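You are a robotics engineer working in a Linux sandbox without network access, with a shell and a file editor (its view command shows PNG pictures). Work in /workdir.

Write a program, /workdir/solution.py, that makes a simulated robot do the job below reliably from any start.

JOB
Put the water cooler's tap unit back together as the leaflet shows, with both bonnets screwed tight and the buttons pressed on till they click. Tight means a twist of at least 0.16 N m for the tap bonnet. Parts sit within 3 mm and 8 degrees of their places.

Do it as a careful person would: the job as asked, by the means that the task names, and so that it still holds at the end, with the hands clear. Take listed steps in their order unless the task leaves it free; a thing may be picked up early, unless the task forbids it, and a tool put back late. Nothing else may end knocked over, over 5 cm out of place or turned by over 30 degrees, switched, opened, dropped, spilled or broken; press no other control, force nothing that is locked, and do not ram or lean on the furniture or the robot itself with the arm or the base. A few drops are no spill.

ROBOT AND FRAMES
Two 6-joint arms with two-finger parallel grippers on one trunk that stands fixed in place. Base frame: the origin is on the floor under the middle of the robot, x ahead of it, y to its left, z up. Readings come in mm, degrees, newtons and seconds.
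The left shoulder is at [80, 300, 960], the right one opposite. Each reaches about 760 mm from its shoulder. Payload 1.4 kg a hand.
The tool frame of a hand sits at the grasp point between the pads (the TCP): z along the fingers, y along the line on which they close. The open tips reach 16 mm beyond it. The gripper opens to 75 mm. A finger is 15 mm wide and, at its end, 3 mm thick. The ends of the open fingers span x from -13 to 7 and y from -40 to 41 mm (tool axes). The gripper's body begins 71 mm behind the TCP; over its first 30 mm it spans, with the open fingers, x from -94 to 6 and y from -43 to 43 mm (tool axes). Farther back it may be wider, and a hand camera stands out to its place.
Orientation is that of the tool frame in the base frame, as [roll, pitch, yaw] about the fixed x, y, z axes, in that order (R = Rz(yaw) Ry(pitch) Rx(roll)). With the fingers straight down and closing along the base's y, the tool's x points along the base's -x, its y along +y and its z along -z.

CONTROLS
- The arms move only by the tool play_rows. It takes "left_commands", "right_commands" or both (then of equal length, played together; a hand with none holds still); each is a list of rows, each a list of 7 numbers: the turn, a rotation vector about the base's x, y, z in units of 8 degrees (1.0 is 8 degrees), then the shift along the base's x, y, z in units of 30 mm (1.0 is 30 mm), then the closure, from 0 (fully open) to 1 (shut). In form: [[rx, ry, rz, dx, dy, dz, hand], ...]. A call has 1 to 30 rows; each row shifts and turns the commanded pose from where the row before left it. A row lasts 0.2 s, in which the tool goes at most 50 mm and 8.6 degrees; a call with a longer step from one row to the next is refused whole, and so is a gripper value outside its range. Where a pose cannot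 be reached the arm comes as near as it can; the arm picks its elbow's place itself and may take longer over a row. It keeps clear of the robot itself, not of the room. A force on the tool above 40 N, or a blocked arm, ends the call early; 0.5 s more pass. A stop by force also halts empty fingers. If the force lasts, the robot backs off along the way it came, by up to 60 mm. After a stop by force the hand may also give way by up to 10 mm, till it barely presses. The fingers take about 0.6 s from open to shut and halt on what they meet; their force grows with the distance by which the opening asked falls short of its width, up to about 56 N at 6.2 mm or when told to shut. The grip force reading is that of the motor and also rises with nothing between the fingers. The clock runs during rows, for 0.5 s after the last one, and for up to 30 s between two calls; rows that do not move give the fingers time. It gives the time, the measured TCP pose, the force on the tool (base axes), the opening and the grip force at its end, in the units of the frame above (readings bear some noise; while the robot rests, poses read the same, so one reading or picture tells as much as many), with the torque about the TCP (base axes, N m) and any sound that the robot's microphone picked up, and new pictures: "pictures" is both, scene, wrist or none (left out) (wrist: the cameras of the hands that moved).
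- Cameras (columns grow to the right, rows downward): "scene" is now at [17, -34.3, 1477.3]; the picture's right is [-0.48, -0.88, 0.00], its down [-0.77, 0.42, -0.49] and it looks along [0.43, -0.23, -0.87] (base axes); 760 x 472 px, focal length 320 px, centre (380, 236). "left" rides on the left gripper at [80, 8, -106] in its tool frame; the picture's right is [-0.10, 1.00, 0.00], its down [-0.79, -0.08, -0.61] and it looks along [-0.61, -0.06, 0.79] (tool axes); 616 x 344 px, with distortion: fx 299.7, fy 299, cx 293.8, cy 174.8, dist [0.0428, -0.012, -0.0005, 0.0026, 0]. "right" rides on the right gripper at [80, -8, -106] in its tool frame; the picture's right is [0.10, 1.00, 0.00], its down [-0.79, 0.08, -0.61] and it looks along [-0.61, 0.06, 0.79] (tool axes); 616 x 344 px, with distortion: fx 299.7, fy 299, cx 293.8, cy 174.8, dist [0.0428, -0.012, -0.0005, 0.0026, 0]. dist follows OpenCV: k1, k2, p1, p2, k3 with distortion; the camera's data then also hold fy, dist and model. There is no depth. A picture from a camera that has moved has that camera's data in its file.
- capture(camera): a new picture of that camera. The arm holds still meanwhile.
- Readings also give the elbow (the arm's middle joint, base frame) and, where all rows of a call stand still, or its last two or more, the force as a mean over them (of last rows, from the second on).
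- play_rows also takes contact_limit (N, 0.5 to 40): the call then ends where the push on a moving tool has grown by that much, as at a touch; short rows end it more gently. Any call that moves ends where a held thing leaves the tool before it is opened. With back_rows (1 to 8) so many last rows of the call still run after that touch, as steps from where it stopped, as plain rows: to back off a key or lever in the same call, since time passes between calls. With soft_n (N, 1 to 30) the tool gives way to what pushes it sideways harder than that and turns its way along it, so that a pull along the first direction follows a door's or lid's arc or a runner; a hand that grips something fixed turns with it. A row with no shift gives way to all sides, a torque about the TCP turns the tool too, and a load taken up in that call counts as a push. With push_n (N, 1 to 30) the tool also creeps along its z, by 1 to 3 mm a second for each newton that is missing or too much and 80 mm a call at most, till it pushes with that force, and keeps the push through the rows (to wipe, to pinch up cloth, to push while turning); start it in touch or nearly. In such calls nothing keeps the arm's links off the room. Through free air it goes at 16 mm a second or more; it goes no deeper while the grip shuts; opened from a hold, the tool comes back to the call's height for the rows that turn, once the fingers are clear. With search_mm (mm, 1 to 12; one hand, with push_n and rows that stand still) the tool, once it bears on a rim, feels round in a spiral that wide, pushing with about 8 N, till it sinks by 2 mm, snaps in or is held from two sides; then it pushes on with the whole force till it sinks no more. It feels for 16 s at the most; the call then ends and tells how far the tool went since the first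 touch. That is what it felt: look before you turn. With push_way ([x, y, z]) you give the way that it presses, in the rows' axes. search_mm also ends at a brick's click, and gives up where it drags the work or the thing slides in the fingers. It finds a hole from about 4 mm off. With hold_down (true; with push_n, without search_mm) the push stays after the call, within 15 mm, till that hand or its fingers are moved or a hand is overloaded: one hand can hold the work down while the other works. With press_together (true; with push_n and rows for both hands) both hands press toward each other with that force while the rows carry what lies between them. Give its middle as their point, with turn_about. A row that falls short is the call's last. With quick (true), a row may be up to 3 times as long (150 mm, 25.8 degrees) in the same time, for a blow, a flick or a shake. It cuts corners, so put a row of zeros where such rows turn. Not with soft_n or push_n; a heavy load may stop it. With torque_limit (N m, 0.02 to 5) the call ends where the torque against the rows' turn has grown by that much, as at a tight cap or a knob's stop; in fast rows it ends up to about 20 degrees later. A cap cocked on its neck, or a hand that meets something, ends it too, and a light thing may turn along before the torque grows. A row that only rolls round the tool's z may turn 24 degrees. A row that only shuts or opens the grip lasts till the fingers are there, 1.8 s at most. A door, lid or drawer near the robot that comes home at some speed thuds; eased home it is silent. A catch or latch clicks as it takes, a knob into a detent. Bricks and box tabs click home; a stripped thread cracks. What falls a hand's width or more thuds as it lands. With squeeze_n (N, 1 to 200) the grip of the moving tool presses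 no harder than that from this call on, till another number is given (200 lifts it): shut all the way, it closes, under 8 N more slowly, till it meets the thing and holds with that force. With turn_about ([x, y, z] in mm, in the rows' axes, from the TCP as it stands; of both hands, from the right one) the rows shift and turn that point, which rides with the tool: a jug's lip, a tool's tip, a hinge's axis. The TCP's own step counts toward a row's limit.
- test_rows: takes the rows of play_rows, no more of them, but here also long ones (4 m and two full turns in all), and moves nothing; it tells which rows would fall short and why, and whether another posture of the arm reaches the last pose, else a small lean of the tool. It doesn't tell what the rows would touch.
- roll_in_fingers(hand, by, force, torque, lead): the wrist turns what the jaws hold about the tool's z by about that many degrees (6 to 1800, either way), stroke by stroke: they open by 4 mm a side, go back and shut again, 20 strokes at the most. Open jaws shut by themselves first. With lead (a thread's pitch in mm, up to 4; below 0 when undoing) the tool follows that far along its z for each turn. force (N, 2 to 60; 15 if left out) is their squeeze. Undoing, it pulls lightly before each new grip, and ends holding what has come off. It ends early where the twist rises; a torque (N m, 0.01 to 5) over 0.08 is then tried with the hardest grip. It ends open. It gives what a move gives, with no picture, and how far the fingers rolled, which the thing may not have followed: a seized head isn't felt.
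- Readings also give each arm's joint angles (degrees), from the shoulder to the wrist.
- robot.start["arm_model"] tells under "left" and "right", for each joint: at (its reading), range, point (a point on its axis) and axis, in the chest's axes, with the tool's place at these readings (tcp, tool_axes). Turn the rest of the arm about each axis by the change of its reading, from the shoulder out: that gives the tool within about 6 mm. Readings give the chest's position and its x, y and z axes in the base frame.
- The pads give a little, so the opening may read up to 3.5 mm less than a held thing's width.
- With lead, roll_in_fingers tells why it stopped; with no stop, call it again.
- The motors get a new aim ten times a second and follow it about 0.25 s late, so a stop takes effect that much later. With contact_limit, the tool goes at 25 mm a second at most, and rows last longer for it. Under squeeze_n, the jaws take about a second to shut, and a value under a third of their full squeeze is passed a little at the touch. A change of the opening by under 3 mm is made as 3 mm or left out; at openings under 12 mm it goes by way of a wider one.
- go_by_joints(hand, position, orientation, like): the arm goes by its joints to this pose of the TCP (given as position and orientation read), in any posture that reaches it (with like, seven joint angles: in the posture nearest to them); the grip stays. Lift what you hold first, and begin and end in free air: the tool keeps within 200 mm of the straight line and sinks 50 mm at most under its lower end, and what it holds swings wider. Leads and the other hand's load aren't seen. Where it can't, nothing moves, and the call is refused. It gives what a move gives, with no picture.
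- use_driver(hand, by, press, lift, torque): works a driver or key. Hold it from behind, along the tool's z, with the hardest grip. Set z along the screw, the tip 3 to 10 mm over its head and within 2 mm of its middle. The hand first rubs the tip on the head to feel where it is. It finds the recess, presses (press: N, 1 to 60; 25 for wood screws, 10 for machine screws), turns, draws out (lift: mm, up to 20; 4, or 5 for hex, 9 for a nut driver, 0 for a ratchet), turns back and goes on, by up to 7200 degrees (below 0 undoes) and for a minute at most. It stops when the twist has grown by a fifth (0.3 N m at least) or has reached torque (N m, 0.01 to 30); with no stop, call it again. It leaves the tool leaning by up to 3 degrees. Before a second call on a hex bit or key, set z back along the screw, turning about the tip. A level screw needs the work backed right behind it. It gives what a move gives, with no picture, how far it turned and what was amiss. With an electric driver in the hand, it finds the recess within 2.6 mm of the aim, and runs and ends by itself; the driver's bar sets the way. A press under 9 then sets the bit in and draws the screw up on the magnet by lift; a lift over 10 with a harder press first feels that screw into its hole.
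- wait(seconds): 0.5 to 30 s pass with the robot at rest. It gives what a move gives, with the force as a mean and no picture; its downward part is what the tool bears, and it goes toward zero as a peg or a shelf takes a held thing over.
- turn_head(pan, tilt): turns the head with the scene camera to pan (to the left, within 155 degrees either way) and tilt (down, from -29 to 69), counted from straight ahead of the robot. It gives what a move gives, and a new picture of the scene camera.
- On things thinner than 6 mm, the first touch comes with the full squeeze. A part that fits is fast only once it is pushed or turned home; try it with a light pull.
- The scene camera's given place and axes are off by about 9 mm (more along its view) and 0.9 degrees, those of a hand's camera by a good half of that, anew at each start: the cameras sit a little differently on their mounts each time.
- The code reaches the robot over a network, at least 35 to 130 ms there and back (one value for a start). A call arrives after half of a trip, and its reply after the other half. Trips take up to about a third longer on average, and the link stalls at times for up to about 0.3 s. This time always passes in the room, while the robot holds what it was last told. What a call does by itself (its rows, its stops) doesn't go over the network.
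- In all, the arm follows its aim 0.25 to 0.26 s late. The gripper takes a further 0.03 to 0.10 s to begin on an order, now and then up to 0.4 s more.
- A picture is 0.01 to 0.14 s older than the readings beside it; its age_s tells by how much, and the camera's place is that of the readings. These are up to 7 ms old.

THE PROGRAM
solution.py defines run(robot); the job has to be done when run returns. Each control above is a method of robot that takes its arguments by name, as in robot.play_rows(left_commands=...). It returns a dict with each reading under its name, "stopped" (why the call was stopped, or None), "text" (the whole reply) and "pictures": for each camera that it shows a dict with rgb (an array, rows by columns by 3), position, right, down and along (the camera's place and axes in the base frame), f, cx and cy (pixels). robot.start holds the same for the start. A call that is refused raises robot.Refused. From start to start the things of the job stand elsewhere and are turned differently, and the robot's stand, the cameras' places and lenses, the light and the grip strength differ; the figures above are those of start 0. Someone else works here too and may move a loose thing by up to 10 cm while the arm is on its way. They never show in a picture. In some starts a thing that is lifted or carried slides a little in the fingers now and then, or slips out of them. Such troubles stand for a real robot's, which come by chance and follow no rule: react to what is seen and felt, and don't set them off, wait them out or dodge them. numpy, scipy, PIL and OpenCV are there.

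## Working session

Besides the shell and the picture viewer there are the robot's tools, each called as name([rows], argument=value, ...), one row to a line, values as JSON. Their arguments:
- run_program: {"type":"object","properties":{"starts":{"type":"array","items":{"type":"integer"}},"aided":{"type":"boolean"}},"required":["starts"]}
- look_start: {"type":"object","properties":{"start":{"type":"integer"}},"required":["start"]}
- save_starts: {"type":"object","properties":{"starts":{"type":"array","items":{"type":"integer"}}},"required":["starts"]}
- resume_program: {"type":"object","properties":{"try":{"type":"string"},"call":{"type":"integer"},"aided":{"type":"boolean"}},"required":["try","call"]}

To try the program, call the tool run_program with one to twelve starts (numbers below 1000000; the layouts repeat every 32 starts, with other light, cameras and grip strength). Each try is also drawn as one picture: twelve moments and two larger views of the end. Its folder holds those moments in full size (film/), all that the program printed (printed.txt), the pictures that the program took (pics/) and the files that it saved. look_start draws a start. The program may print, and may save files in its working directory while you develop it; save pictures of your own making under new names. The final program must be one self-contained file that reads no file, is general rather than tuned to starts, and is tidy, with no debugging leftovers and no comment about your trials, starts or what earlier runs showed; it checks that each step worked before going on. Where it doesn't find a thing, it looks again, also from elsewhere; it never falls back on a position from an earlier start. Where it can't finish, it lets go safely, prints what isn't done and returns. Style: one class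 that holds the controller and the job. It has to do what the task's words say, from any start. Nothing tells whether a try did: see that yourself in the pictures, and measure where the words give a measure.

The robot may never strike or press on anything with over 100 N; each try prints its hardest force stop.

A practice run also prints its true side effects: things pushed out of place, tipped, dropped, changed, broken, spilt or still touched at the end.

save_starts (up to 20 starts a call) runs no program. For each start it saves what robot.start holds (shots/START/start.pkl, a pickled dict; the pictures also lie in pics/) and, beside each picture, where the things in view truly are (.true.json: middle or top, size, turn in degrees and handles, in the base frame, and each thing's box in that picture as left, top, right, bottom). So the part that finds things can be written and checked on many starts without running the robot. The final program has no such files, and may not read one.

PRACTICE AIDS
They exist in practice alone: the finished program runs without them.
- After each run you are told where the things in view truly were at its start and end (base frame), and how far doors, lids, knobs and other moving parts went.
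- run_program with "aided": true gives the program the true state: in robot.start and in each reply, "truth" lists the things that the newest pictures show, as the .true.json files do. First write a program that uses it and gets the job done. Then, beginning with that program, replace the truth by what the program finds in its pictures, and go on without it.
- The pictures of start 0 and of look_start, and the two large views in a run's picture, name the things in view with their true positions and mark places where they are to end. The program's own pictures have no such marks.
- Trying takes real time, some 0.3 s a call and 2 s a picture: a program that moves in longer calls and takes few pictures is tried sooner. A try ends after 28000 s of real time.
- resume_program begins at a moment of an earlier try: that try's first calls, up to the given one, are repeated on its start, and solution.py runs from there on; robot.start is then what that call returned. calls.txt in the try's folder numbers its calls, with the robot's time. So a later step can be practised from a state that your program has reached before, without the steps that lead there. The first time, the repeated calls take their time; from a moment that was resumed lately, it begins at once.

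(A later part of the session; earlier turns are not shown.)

```bash
cd /workdir && ls && wc -l src/*.py
```

```text
all_starts.txt
dev
pics
runs
shots
solution.py
src
start0
tools_list.py
   352 src/a_geom.py
   218 src/b_models.py
    74 src/b_models_dev.py
   281 src/c_see.py
   263 src/d_move.py
   149 src/e_find.py
   223 src/e_plan.py
   622 src/f_job.py
  2182 total
```

```bash
cd /workdir && cat src/a_geom.py src/b_models.py
```

```text
"""Reassembles the tap unit of a water cooler with two soft arms and their cameras.

Lengths are in mm, angles in radians unless a name says otherwise, poses are 4 x 4 matrices.
"""
from itertools import product
from types import SimpleNamespace

import cv2
import numpy as np
from scipy.spatial import ConvexHull
from scipy.spatial.transform import Rotation

DEG = np.pi / 180
X, Y, Z = np.eye(3)
HANDS = ('left', 'right')
TABLE = 740.0


# ---------------------------------------------------------------- poses

def skew(v):
    return np.array([[0, -v[2], v[1]], [v[2], 0, -v[0]], [-v[1], v[0], 0]])


def turn(vector):
    """Pose that turns by a rotation vector."""
    angle, out = np.linalg.norm(vector), np.eye(4)
    if angle > 1e-12:
        k = skew(vector) / angle
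        out[:3, :3] += np.sin(angle) * k + (1 - np.cos(angle)) * k @ k
    return out


def shift(x=0, y=0, z=0):
    out = np.eye(4)
    out[:3, 3] = x, y, z
    return out


def pose(rotation, position):
    out = shift(*position)
    out[:3, :3] = rotation[:3, :3]
    return out


def inverse(frame):
    return pose(frame[:3, :3].T, -frame[:3, 3] @ frame[:3, :3])


def carry(frame, points):
    return np.asarray(points) @ frame[:3, :3].T + frame[:3, 3]


def rotation_vector(frame):
    return Rotation.from_matrix(frame[:3, :3]).as_rotvec()


def unit(v):
    return v / np.maximum(np.linalg.norm(v, axis=-1, keepdims=True), 1e-9)


def azimuth(v):
    return np.arctan2(v[1], v[0])


def tool_axes(heading, lean, roll=0.0):
    """Tool that points down, leant forward by lean along heading, then rolled about itself."""
    return turn(Z * heading) @ turn(Y * (np.pi - lean)) @ turn(Z * roll)


# ---------------------------------------------------------------- the arm

JOINT_AXES = np.array([Z, Y, Y, Y, X, Z])
LINKS = np.array([[0, 0, 0], [20, 0, 0], [0, 0, 264], [-60, 0, 245], [0, 0, 74], [0, 0, 0]])
WRIST_TO_TCP = np.array([44.0, 0, 166.2])
JOINT_LOW = np.array([-140, -85, 22, -86, -84, -115]) * DEG
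JOINT_HIGH = np.array([140, 115, 170, 86, 84, 115]) * DEG


def forward(base, joints):
    """Frames of the six joints, then that of the tool."""
    frames = [shift(*base)]
    for link, axis, angle in zip(LINKS, JOINT_AXES, joints):
        frames.append(frames[-1] @ pose(turn(axis * angle), link))
    return np.array(frames[1:] + [frames[-1] @ shift(*WRIST_TO_TCP)])


def joint_twists(frames, about):
    """Turn and shift of a point on the tool per radian of each joint, as columns."""
    axes = np.einsum('jab,jb->ja', frames[:6, :3, :3], JOINT_AXES)
    return np.vstack([axes.T, np.cross(axes, about - frames[:6, :3, 3]).T])


def backward(base, tool):
    """Joint angles for a tool pose, elbow up; NaN where it is out of reach."""
    wrist = carry(tool, -WRIST_TO_TCP) - base
    heading = azimuth(wrist)
    axes = turn(-Z * heading) @ tool
    pitch = np.arctan2(axes[0, 2], axes[2, 2]) % (2 * np.pi)
    out = np.hypot(*wrist[:2]) - LINKS[1, 0] - LINKS[4, 2] * np.sin(pitch)
    up = wrist[2] - LINKS[4, 2] * np.cos(pitch)
    upper, fore = np.linalg.norm(LINKS[2:4], axis=1)
    cosine = (out ** 2 + up ** 2 - upper ** 2 - fore ** 2) / (2 * upper * fore)
    if abs(cosine) > 1:
        return np.full(6, np.nan)
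    bend = np.arccos(cosine)
    shoulder = np.arctan2(out, up) - np.arctan2(fore * np.sin(bend), upper + fore * cosine)
    elbow = bend - np.arctan2(LINKS[3, 0], LINKS[3, 2])
    return np.array([heading, shoulder, elbow, pitch - shoulder - elbow,
                     -np.arcsin(np.clip(axes[1, 2], -1, 1)), np.arctan2(axes[1, 0], axes[1, 1])])


def slack(joints):
    """Angle left to the nearest joint limit; below zero for an impossible posture."""
    return np.nan_to_num(np.minimum(joints - JOINT_LOW, JOINT_HIGH - joints), nan=-1).min()


# ---------------------------------------------------------------- shapes

def ring(radius, z, sides=24):
    angle = np.arange(sides) * 2 * np.pi / sides
    return np.column_stack([np.cos(angle) * radius * 1.005, np.sin(angle) * radius * 1.005,
                            np.full(sides, z)])


def lathe(*profile, sides=24):
    """Corners of a round piece given as (radius, height) pairs."""
    return np.vstack([ring(radius, z, sides) for radius, z in profile])


def oblong(x, y, z, corner=0.0):
    """Outline of a level rectangle over the ranges x and y, with round corners."""
    points = []
    for quarter, (i, j) in enumerate(((1, 1), (0, 1), (0, 0), (1, 0))):
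        for angle in (quarter + np.linspace(0, 1, 4 if corner else 1)) * np.pi / 2:
            points.append([x[i] + corner * (np.cos(angle) + 1 - 2 * i),
                           y[j] + corner * (np.sin(angle) + 1 - 2 * j), z])
    return np.array(points, float)


def block(x, y, z, corner=0.0):
    return np.vstack([oblong(x, y, level, corner) for level in z])


def soft_block(x, y, z, radius, corner=0.0):
    """Corners of a box whose edges are all rounded, the upright ones by at least corner."""
    levels = []
    for angle in np.linspace(0, np.pi / 2, 4):
        inset, rise = radius * (1 - np.cos(angle)), radius * (1 - np.sin(angle))
        levels.append(block((x[0] + inset, x[1] - inset), (y[0] + inset, y[1] - inset),
                            (z[0] + rise, z[1] - rise), max(radius, corner) - inset + 0.01))
    return np.vstack(levels)


def closed(line):
    return np.vstack([line, line[:1]])


def convex(corners):
    hull, middle = ConvexHull(corners), (corners.min(0) + corners.max(0)) / 2
    return SimpleNamespace(corners=corners, hull=hull, planes=np.unique(hull.equations.round(4), axis=0),
                           middle=middle, radius=np.linalg.norm(corners - middle, axis=1).max())


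def shape(solids, lines=(), blanks=(), walls=None):
    """Model of convex solids, which show edges, marked lines, and blanks, which show none.

    A hollow thing gives the walls that really take up room and hide other things.
    """
    pieces, ends, faces, first = [convex(corners) for corners in [*solids, *blanks]], [], [], 0
    for piece in pieces[:len(solids)]:
        planes = piece.hull.equations
        for k, near in enumerate(piece.hull.neighbors.T):
            real = (near > np.arange(len(near))) & ((planes * planes[near])[:, :3].sum(1) < 0.9999)
            ends.append(np.delete(piece.hull.simplices, k, axis=1)[real] + first)
            faces.append(np.stack([planes[real], planes[near[real]]], axis=1))
        first += len(piece.corners)
    for line in lines:
        ends.append(np.arange(len(line) - 1)[:, None] + [first, first + 1])
        faces.append(np.tile([0, 0, 0, 1.0], (len(line) - 1, 2, 1)))
        first += len(line)
    corners, faces = np.vstack([*solids, *lines, *blanks]), np.vstack(faces)
    middle = (corners.min(0) + corners.max(0)) / 2
    return SimpleNamespace(pieces=pieces, walls=[convex(wall) for wall in walls] if walls else pieces,
                           corners=corners, ends=np.vstack(ends), faces=faces, middle=middle,
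                           sharp=(faces[:, 0, :3] * faces[:, 1, :3]).sum(1) < 0.65,
                           radius=np.linalg.norm(corners - middle, axis=1).max())


def skin(pieces, spacing):
    """Points spread over the surface of convex pieces."""
    points = []
    for piece in pieces:
        for a, b, c in piece.corners[piece.hull.simplices]:
            count = int(2 * max(np.linalg.norm([a - b, b - c, c - a], axis=1)) / spacing) + 1
            u, v = np.mgrid[:count + 1, :count + 1].reshape(2, -1, 1) / count
            points.append((a + u * (b - a) + v * (c - a))[(u + v)[:, 0] < 1.001])
    points = np.vstack(points)
    points = points[np.argsort(-np.linalg.norm(points - points.mean(0), axis=1))]
    return points[np.unique(np.floor(points / spacing).astype(int), axis=0, return_index=True)[1]]


def bounds(frame, corners, margin=0.0):
    """Obstacle round the corners: its inverse pose, half sizes and the radius of its upright edges."""
    middle, half = (corners.min(0) + corners.max(0)) / 2, np.ptp(corners, axis=0) / 2
    is_round = np.linalg.norm((corners - middle)[:, :2], axis=1).max() < 1.05 * half[:2].min()
    return np.r_[inverse(frame @ shift(*middle))[:3].ravel(), half + margin, (half[:2].min() + margin) * is_round]


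def distances(obstacles, points):
    """Signed distance from each obstacle to each point."""
    back, corner = obstacles[:, :12].reshape(-1, 3, 4), obstacles[:, 15:]
    x, y, z = (np.abs(back[..., :3] @ points.T + back[..., 3:]) - obstacles[:, 12:15, None]).swapaxes(0, 1)
    x, y = x + corner, y + corner
    flat = np.hypot(x.clip(0), y.clip(0)) + np.maximum(x, y).clip(max=0) - corner
    return np.hypot(flat.clip(0), z.clip(0)) + np.maximum(flat, z).clip(max=0)


def hidden(pieces, eye, points, margin):
    """Which points the pieces, grown by margin, hide from the eye."""
    out, rays = np.zeros(len(points), bool), eye - points
    length = np.maximum((rays ** 2).sum(1), 1e-9)
    for piece in pieces:
        along = np.clip(((piece.middle - points) * rays).sum(1) / length, 0, 1)
        miss = np.linalg.norm(points + along[:, None] * rays - piece.middle, axis=1)
        near = np.flatnonzero((miss < piece.radius + margin) & ~out)
        if len(near):
            height = points[near] @ piece.planes[:, :3].T + piece.planes[:, 3] - margin
            rate = rays[near] @ piece.planes[:, :3].T
            crossing = -height / np.where(np.abs(rate) < 1e-9, 1e-9, rate)
            enter = np.where(rate <= -1e-9, crossing, 0).max(1).clip(0)
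            leave = np.where(rate <= -1e-9, 1, crossing).min(1).clip(max=1)
            out[near] = enter < leave
    return out


# ---------------------------------------------------------------- pictures

def camera_pose(picture):
    axes = np.array([picture['right'], picture['down'], picture['along']], float).T
    return pose(Rotation.from_matrix(axes).as_matrix(), picture['position'])


def lens_of(picture):
    return SimpleNamespace(focal=np.array([picture['f'], picture.get('fy', picture['f'])]),
                           centre=np.array([picture['cx'], picture['cy']]),
                           dist=np.array(picture.get('dist', np.zeros(5)), float),
                           size=np.array(picture['rgb'].shape[1::-1]))


def bend_rays(lens, flat):
    x, y = flat.T
    k1, k2, p1, p2, k3 = lens.dist
    r2 = np.minimum(x * x + y * y, 2.5)
    radial = 1 + r2 * (k1 + r2 * (k2 + r2 * k3))
    return np.column_stack([x * radial + 2 * p1 * x * y + p2 * (r2 + 2 * x * x),
                            y * radial + p1 * (r2 + 2 * y * y) + 2 * p2 * x * y])


def project(lens, points):
    """Pixels of points given in the camera's frame."""
    flat = np.clip(points[:, :2] / np.maximum(points[:, 2:], 1), -5, 5)
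    return bend_rays(lens, flat) * lens.focal + lens.centre


def rays_of(lens, pixels):
    seen = (np.reshape(pixels, (-1, 2)) - lens.centre) / lens.focal
    flat = seen.copy()
    for _ in range(5):
        flat += seen - bend_rays(lens, flat)
    return np.column_stack([flat, np.ones(len(flat))])


def in_picture(lens, pixels, border):
    return ((pixels > border) & (pixels < lens.size - 1 - border)).all(-1)


def sample(image, pixels):
    grid = pixels.astype(np.float32).reshape(len(pixels), -1, 2)
    values = cv2.remap(image, grid, None, cv2.INTER_LINEAR, borderMode=cv2.BORDER_REPLICATE)
    return values.reshape(pixels.shape[:-1] + image.shape[2:])


def outline(model, lens, placed, spacing):
    """Points along the edges that a model shows to a camera, with the edges' directions."""
    eye = inverse(placed)[:3, 3]
    front = model.faces[..., :3] @ eye + model.faces[..., 3] > 0
    rim = front[:, 0] != front[:, 1]
    edges = np.flatnonzero(rim | (model.sharp & front.all(1)))
    start, end = model.corners[model.ends[edges].T]
    depth = np.maximum(np.linalg.norm((start + end) / 2 - eye, axis=1), 40)
    across = np.linalg.norm(np.cross(end - start, unit((start + end) / 2 - eye)), axis=1)
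    steps = np.r_[0, np.cumsum(across * lens.focal[0] / depth / spacing)]
    marks = np.arange(0.5, steps[-1])
    which = np.searchsorted(steps, marks) - 1
    share = (marks - steps[which]) / np.diff(steps)[which]
    points = start[which] + share[:, None] * (end - start)[which]
    way = unit(end - start)[which]
    outward = model.faces[edges[which], :, :3].sum(1) * rim[edges[which], None]
    way[(np.cross(way, points - eye) * outward).sum(1) < 0] *= -1
    return SimpleNamespace(points=points, way=way, rim=rim[edges[which]], edge=edges[which], share=share)


def subset(record, keep):
    return SimpleNamespace(**{name: value[keep] for name, value in vars(record).items()})


def pixel_rates(lens, camera, points):
    """How the pixels of world points move with a twist (turn about the origin, shift)."""
    local = carry(inverse(camera), points)
    rates = np.zeros((len(points), 2, 3))
    rates[:, 0, 0] = rates[:, 1, 1] = 1
    rates[:, :, 2] = -local[:, :2] / local[:, 2:]
    rates = (rates * lens.focal[:, None] / local[:, 2, None, None]) @ camera[:3, :3].T
    return np.concatenate([np.cross(points[:, None], rates), rates], axis=2)


def edge_image(rgb):
    """Picture in which changes of hue count for more than shadows, scaled by its grain."""
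    image = cv2.GaussianBlur(rgb.astype(np.float32), (0, 0), 0.6)
    red, green, blue = cv2.split(image)
    image = cv2.merge([(red + green + blue) / 3, 0.8 * (red - green), 0.6 * (blue - (red + green) / 2)])
    grain = np.median(np.linalg.norm(image[:, 2:] - image[:, :-2], axis=2))
    return image / max(grain, 1.0)


def find_edges(image, pixels, normals, reach):
    """Offset along each normal to the likeliest edge within reach, and that edge's strength."""
    steps = np.arange(-np.ceil(reach) - 1.5, np.ceil(reach) + 1.6, 0.5)
    tangents = normals[:, ::-1] * [1, -1]
    grid = (pixels[:, None, None] + steps[:, None, None] * normals[:, None, None]
            + np.array([-1.2, 0, 1.2])[:, None] * tangents[:, None, None])
    profile = sample(image, grid).mean(2)
    slope, steps = np.linalg.norm(profile[:, 4:] - profile[:, :-4], axis=2), steps[2:-2]
    before, here, after = slope[:, :-2], slope[:, 1:-1], slope[:, 2:]
    merit = (here >= before) * (here > after) * np.sqrt(here) * np.exp(-0.7 * (steps[1:-1] / reach) ** 2)
    rows, best = np.arange(len(pixels)), merit.argmax(1)
    before, here, after = before[rows, best], here[rows, best], after[rows, best]
    offset = steps[1:-1][best] + 0.25 * (after - before) / np.maximum(2 * here - before - after, 1e-6)
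    found = merit[rows, best] > 0
    return np.where(found, offset, 0), here * found


def edge_maps(image):
    """For eight directions, how clearly an edge with that normal runs through each pixel."""
    dx, dy = (cv2.Sobel(image, cv2.CV_32F, *order) / 4 for order in ((1, 0), (0, 1)))
    a, b = (cv2.GaussianBlur(v.sum(2), (0, 0), 0.8) for v in (dx * dx - dy * dy, 2 * dx * dy))
    power = cv2.GaussianBlur((dx * dx + dy * dy).sum(2), (0, 0), 0.8)
    clear = np.hypot(a, b) + 1e-6
    strength = clear / (power + 2.0) * power ** 0.25 / (power ** 0.25 + 1)
    return [strength * np.maximum((a * np.cos(t) + b * np.sin(t)) / clear, 0).astype(np.float32) ** 2
            for t in np.arange(8, dtype=np.float32) * np.float32(np.pi / 4)]


# ---------------------------------------------------------------- models
# A thing's origin is the middle of its foot, z up. The unit's origin is under its pan's middle,
# x towards its back wall.

TAP_SPACING, TAP_TOP, PAN_PLAY = 52.1, 178.0, 0.9


def finger_shape(side):
    outer = np.array([[6.3, 0.6, 15.9], [7.3, 2.2, 12.4], [5.9, 7.7, -9.6], [6.5, 9.7, -17.6],
                      [6.3, 16.3, -32.6], [6.3, 21, -43.6]])
    inner = np.array([[-2.2, 0, 15.6], [-7.4, 0, 12.4], [-20.7, 0.2, -2.6], [-34.7, 1.25, -17.6],
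                      [-46.5, 2, -30.6], [-52, 2.6, -35.6]])
    cuts = np.stack([outer, inner, outer * [1, 0, 1] + inner * Y, inner + 2.5 * Y], axis=1)
    blanks = [np.vstack(cuts[:3]), np.vstack(cuts[2:]),
              np.vstack([cuts[5], block((-94, 6.5), (2, 25.5), (-71, -53))])]
    return shape([], [np.vstack([outer[::-1], inner]) * [1, side, 1]], [b * [1, side, 1] for b in blanks])


def unit_shape():
    solids = [soft_block((-48.3, 81.7), (-100, 100), (-20, 12.2), 3.3),
              soft_block((46, 80.2), (-95.3, 95.3), (0, 168.1), 6)]
    lines = [oblong((-29.8, 29.8), (-85.8, 85.8), 17.8), oblong((-33.9, 33.9), (-89.9, 89.9), 17.8)]
    blanks = []
    for side in (1, -1):
        blanks += [block((30.1 * side, 33.9 * side), (-89.9, 89.9), (12, 17.7)),
                   block((-33.9, 33.9), (86.1 * side, 89.9 * side), (12, 17.7))]
        tap = shift(y=side * TAP_SPACING)
        solids += [carry(tap, lathe((13, 151.9), (13.3, TAP_TOP))),
                   carry(tap, lathe((4.1, 131.9), (6.5, 153), sides=16))]
        lines += [carry(tap, ring(9.3, TAP_TOP)), carry(tap, ring(13.1, 159))]
        blanks.append(carry(tap @ shift(z=160) @ turn(Y * np.pi / 2), lathe((6.5, 12), (6.5, 48), sides=8)))
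    return shape(solids, [closed(line) for line in lines], blanks)


def pan_shape():
    walls = [block((-28.3, 28.3), (-84.3, 84.3), (0, 2))]
    for side in (1, -1):
        walls += [block((26.7 * side, 29 * side), (-83.3, 83.3), (0.6, 23.5)),
                  block((-27.3, 27.3), (82.7 * side, 85 * side), (0.6, 23.5))]
    return shape([soft_block((-29, 29), (-85, 85), (0, 24), 0.9, 2.8), lathe((13.1, 3), (13.1, 6.8))],
                 [closed(ring(11.7, 6.8))], walls=walls)


def grille_shape():
    slots = [oblong((-18.9, 18.9), (side * (18 + 9 * k) - 1.85, side * (18 + 9 * k) + 1.85), 9)
             for k in range(7) for side in (1, -1)]
    lines = [closed(line) for line in [ring(6, 9), oblong((-29.1, 29.1), (-85.2, 85.2), 9, 5.3), *slots]]
    return shape([], lines, [block((-29, 29), (-85, 85), (5, 9), 5.3), block((-25.3, 25.3), (-81.3, 81.3), (0, 5))])


FINGERS = [finger_shape(side) for side in (1, -1)]
PALM = shape([block((-94, 6), (-37, 37), (-91, -66)), block((-87, -1), (-43, 43), (-91, -71)),
              block((-93, -70), (-15, 15), (-109, -91)), lathe((28, -150), (28, -91), sides=12) - 44 * X])
STALK = shape([block((-17, 72), (-12, 12), (-126, -115)),
               np.array([[x, y, z] for x, z in ((80, -103), (98, -118), (85, -134), (67, -120)) for y in (-21, 21)], float)])
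UNIT = unit_shape()
MAT = shape([], [closed(oblong((-223.5, 91.5), (-380, 380), 0))])
SHAPES = {
    'pan': pan_shape(),
    'float': shape([lathe((10.9, 0), (10.9, 13.6)), lathe((5, 13), (5, 21.2), (3.5, 23.7), sides=16)]),
    'grille': grille_shape(),
    'seal': shape([lathe((7.4, 0), (8.7, 2), (9.05, 21.8))], [closed(ring(3.35, 21.8))]),
    'plunger': shape([lathe((8.55, 11), (8.55, 14.9)), lathe((3.5, 14), (3.5, 50.2), (2.3, 52.9), sides=16),
                      lathe((1.9, 0), (2.9, 2.6), (2.9, 12), sides=16)]),
    'spring': shape([lathe((5.8, -0.2), (6.35, 1), (6.35, 16), (5.5, 17.3))]),
    'bonnet': shape([lathe((17.3, 0), (17.3, 41.7), (14.7, 46), sides=32)],
                    [closed(ring(14.4, 0)), closed(ring(4.2, 46))]),
    'button': shape([lathe((12.85, 0), (12.8, 13.1), (11.25, 15), (5, 16.7))]),
}

# Balls that cover the arm up to the gripper: joint, centre in that joint's frame, radius.
ARM_BALLS = np.array([[1, 0, 0, z, 48] for z in range(0, 265, 44)]
                     + [[2, -min(z, 60), 0, z, 40] for z in range(35, 246, 35)]
                     + [[3, -50, 0, 35, 38], [3, -55, 0, 74, 42], [4, 0, 0, -5, 42], [4, 0, 0, 30, 30]], float)
MOUNT_PLATE = shape([block((-200, 172), (-405, 405), (798, 864))])
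HEAD_POST = block((-60, 60), (-45, 45), (860, 1500))
TABLE_TOP = block((-260, 400), (-1500, 1500), (-60, 0))
# Kept clear, in the mat's frame: the wall, the leaflet and its stand, the next workplaces.
SURROUNDINGS = [(np.eye(4), block((285, 400), (-1500, 1500), (0, 900))),
                (np.eye(4), block((99, 300), (-223, 223), (0, 100))),
                (shift(100, 0, 100) @ turn(Y * 35 * DEG), block((0, 120), (-213, 213), (0, 330))),
                (np.eye(4), block((-110, 60), (455, 1200), (0, 205))),
                (np.eye(4), block((-260, 300), (440, 1200), (0, 15))),
                (np.eye(4), block((-260, 58), (-1200, -447), (0, 135))),
                (np.eye(4), block((90, 300), (-1200, -490), (0, 400)))]
# Sockets, pegs and rails that belong to the mat.
SURROUNDINGS += [(shift(26, y), lathe((8, 0), (8, 12))) for y in (-235, 235)]
SURROUNDINGS += [(shift(-52, y), lathe((4, 0), (4, 6))) for y in (-166, 166)]
SURROUNDINGS += [(shift(0, y), block((-200, -117), (-4, 4), (0, 10))) for y in (-55, -156)]


def arm_balls(frames):
    joints = frames[ARM_BALLS[:, 0].astype(int)]
    return np.einsum('nab,nb->na', joints[:, :3, :3], ARM_BALLS[:, 1:4]) + joints[:, :3, 3]


# The joints read wrong by about this much, but such that the tool's place is right in one posture.
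JOINT_ERROR = np.array([0.6, 1.0, 0.7, 3.5, 2.5, 2.5]) * DEG
TRUED_POSTURE = np.array([0, 20, 85, 75, 0, 0]) * DEG
HAND_MASS_CENTRE = np.array([-44, 0, -110])
FLEX = np.array([0, 0, 0, 0.007, 0.007, 0.007]) * DEG
DRIFT = np.array([0.12, 0.12, 0.12, 0.25, 0.3, 0.25]) * DEG
STIFFNESS = np.array([80, 80, 80, 10, 10, 10]) * 1000.0
FRICTION = np.array([0.22, 0.55, 0.45, 0.36, 0.3, 0.3]) * DEG
# How far each joint moves the hand per radian, and the room that a way should leave, or else may.
ARM_SWEEP = np.array([750, 750, 500, 250, 200, 320])
ROOMS = (22, 11, 5)
# Free play to either side, which the arm's weight takes up in all but the first joint.
BACKLASH = np.array([0.135, 0.03, 0, 0, 0, 0]) * DEG


def grasp(spot, lean, width, spin=0.0, depth=11.0, merit=0.0):
    """Tool pose in a part's frame, leant by lean degrees, with the fingers reaching down to spot."""
    frame = tool_axes(spin * DEG, lean * DEG) @ shift(z=-depth)
    frame[:3, 3] += np.array(spot) - Z * carry(frame, FINGERS[0].pieces[0].corners)[:, 2].min()
    return SimpleNamespace(hold=frame, width=width, lean=lean, merit=merit)


def round_grasps(low, width, leans, best):
    return [grasp((0, 0, low), lean, width, merit=-abs(lean - best) / 10) for lean in leans]


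def crosswise_grasps(height, width, leans):
    """Grasps with the pads on a round part's axis, by which it can be taken when it lies."""
    return [SimpleNamespace(hold=shift(z=height) @ tool_axes(0, lean * DEG) @ shift(z=-11), width=width, lean=lean, merit=-4)
            for lean in leans]


def endwise_grasps(length):
    """Grasps of a lying part by its two ends."""
    return [SimpleNamespace(hold=shift(z=length / 2) @ turn(X * side * np.pi / 2) @ shift(z=-depth), width=length, lean=0,
                            merit=-depth / 2) for side in (1, -1) for depth in (8, 15)]


FALLEN_LEANS = (65, 90, 115, 140, -50, -70, -90, -115)
LEANS = (-20, 0, 15, 25, 35, 42, 48, 53)
SIDE_LEANS = (-52, -45, -35, -20, 0, 20, 35, 45, 52)
GRASPS = {
    'pan': [grasp((x, 83.8, 12), lean, 2.3) for x, leans in ((-12, SIDE_LEANS[3:6]), (-4, SIDE_LEANS[4:])) for lean in leans]
    + [grasp((-27.8, y, 12), lean, 2.3, 90) for y in (-61, -40, 0, 40) for lean in SIDE_LEANS[2 + (y > -50):]]
    + [grasp((-27.8, 63, 12), lean, 2.3, 90) for lean in SIDE_LEANS[4:8]],
    'float': round_grasps(14.5, 10, LEANS, 50),
    'grille': [grasp((0, y, 4.8), lean, 58, 90) for y in (0, 30, 55, 73) for lean in SIDE_LEANS],
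    'seal': round_grasps(14.5, 18, LEANS, 40) + crosswise_grasps(18, 18, FALLEN_LEANS),
    'plunger': round_grasps(32, 7, LEANS + (65,), 40) + crosswise_grasps(30, 7, FALLEN_LEANS[:3])
    + crosswise_grasps(42, 7, FALLEN_LEANS[3:7]),
    'spring': round_grasps(6, 12.7, LEANS, 40) + crosswise_grasps(11, 12.7, FALLEN_LEANS),
    'bonnet': [grasp((0, 0, 18), lean, 34.6, depth=7, merit=-abs(lean - 70) / 20)
               for lean in (*range(40, 141, 10), *range(-140, -39, 10))] + endwise_grasps(46),
    'button': round_grasps(3, 25.6, LEANS, 40) + round_grasps(7, 25.6, (56,), 20) + crosswise_grasps(8, 25.6, FALLEN_LEANS),
}
# Height of each part's foot in the unit, and how far it sinks from first touch to there.
SEATS = {'pan': (12.2, 6), 'float': (16.2, 3), 'grille': (31, 6), 'seal': (166, 12), 'plunger': (177, 11),
         'spring': (192, 38), 'bonnet': (169, 62), 'button': (221.3, 9)}
PAD = np.array([0, 0, 11.0])
TILTS = {'pan': (10, 14, 18, 23), 'float': (9, 13, 17), 'grille': (10, 14, 18, 23)}
BANKS = {'float': 10, 'grille': 3.5, 'seal': 10, 'plunger': 8, 'spring': 10, 'bonnet': 8, 'button': 12}
SQUEEZE = {'pan': 200, 'float': 20, 'grille': 200, 'seal': 20, 'plunger': 25, 'spring': 12, 'bonnet': 200, 'button': 200}


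def resting(kind, tilt, lift=0.0):
    """Pose of a part that lies over the origin with its axis tilted by so many degrees."""
    frame = turn(Y * tilt * DEG) @ shift(*-SHAPES[kind].middle)
    return shift(z=lift - carry(frame, SHAPES[kind].corners)[:, 2].min()) @ frame


# How the parts are laid out, then how else they can come to lie.
RESTS = {'pan': [resting('pan', 0)],
         'float': [resting('float', tilt) for tilt in (0, 90, 125)],
         'grille': [resting('grille', 0, 10), resting('grille', 0)],
         'seal': [resting('seal', tilt) for tilt in (0, 90, 180)],
         'plunger': [resting('plunger', tilt) for tilt in (0, 98)],
         'spring': [resting('spring', tilt) for tilt in (0, 90)],
         'bonnet': [resting('bonnet', tilt) for tilt in (90, 0, 180)],
         'button': [resting('button', tilt) for tilt in (0, 90, 180)]}
# Colours as logarithms against the mat's (brightness, red, blue), and how far the hues may stray.
COLOURS = {'pan': (-1.12, 0.37, -0.15, 0.13), 'grille': (0.28, 0.36, -0.18, 0.13), 'bonnet': (-0.88, 0.33, -0.14, 0.13),
           'float': (-0.66, 1.6, -0.95, 0.3), 'seal': (-0.74, 0.97, -1.33, 0.28), 'blue button': (-0.24, -0.1, 0.58, 0.2),
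           'grey button': (0.24, 0.35, -0.16, 0.11), 'plunger': (0.18, 0.38, -0.32, 0.14), 'spring': (-0.18, 0.26, -0.11, 0.14)}
PARTS = ('blue button', 'seal', 'seal', 'float', 'grille', 'pan', 'bonnet', 'bonnet', 'plunger', 'plunger',
         'grey button', 'spring', 'spring')
TABLE_EDGE = -238.0
CELL = 2.0
CHART = np.dstack(np.broadcast_arrays(*np.mgrid[-270:270:CELL, -500:500:CELL], 14.0))


def chart_cell(point):
    return tuple(((point - CHART[0, 0])[:2] / CELL).astype(int).clip(0, np.array(CHART.shape[:2]) - 1))


# The leaflet's steps: the part and its tap (1 is cold, on the left; 0 is the drip tray).
STEPS = [('pan', 0), ('float', 0), ('grille', 0), *product(('seal', 'plunger', 'spring', 'bonnet'), (1, -1)),
         ('blue button', 1), ('grey button', -1)]
GUIDES = {'float': 'pan', 'grille': 'pan', 'spring': 'plunger', 'bonnet': 'plunger', 'button': 'plunger'}
SURVEY_SPOTS = [(-150, 120), (-140, 330), (80, 300), (20, 170)]
SPARE_SPOTS = [(-60, 0), (-200, 0), (-200, 250), (-60, 400), (-60, 250), (150, 330), (40, 130)]
GAP = 5.0
STROKE_OPENING = 48.0
DRAG_OPENING = 44.0
DRAG_LEANS = (0, 20, 35, 45, 52, 55, 58, 61)


def seat(kind, side):
    """A part's final pose in the unit's frame."""
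    return shift(0, side * TAP_SPACING, SEATS[kind][0])


# Pushes that bring a part home (N); how far above its seat it may be let go; how far off it may then sit.
TUCKS = {'pan': 1.7, 'float': 0.7, 'grille': 1.4}
ENTRIES = {'pan': (3, 3, 0), 'float': (0.8, 0, -1.7), 'grille': (1.4, 2.6, 1.2)}
PRESSES = {'seal': (6, 10), 'plunger': (6,), 'bonnet': (4,), 'button': (7, 11, 14, 17)}
ENTERED = {'pan': 2.8, 'float': 1.6, 'grille': 3, 'seal': 10.6, 'plunger': 8, 'spring': 3, 'bonnet': 5.6, 'button': 4}
FEELS = [(0, 0), (-1.5, 0), (0, 1.3), (1.5, 0), (0, -1.3), (-3, 0), (-1.5, 1.8), (1.5, 1.8), (3, 0), (1.5, -1.8), (-1.5, -1.8), (0, 0)]
HOME = {'pan': (3.5, 2), 'float': (2, 1.6), 'grille': (4, 3), 'seal': (3, 4), 'plunger': (3, 4), 'spring': (6, 6), 'bonnet': (7.7, 4)}
SITS = {'pan': (2.8, 1.8, 3), 'float': (2.8, 1.6, 6), 'grille': (2.8, 1.8, 3), 'seal': (3, 3, 12), 'plunger': (3, 3, 8),
        'spring': (4, 4, 15), 'button': (3, 3, 9)}
```

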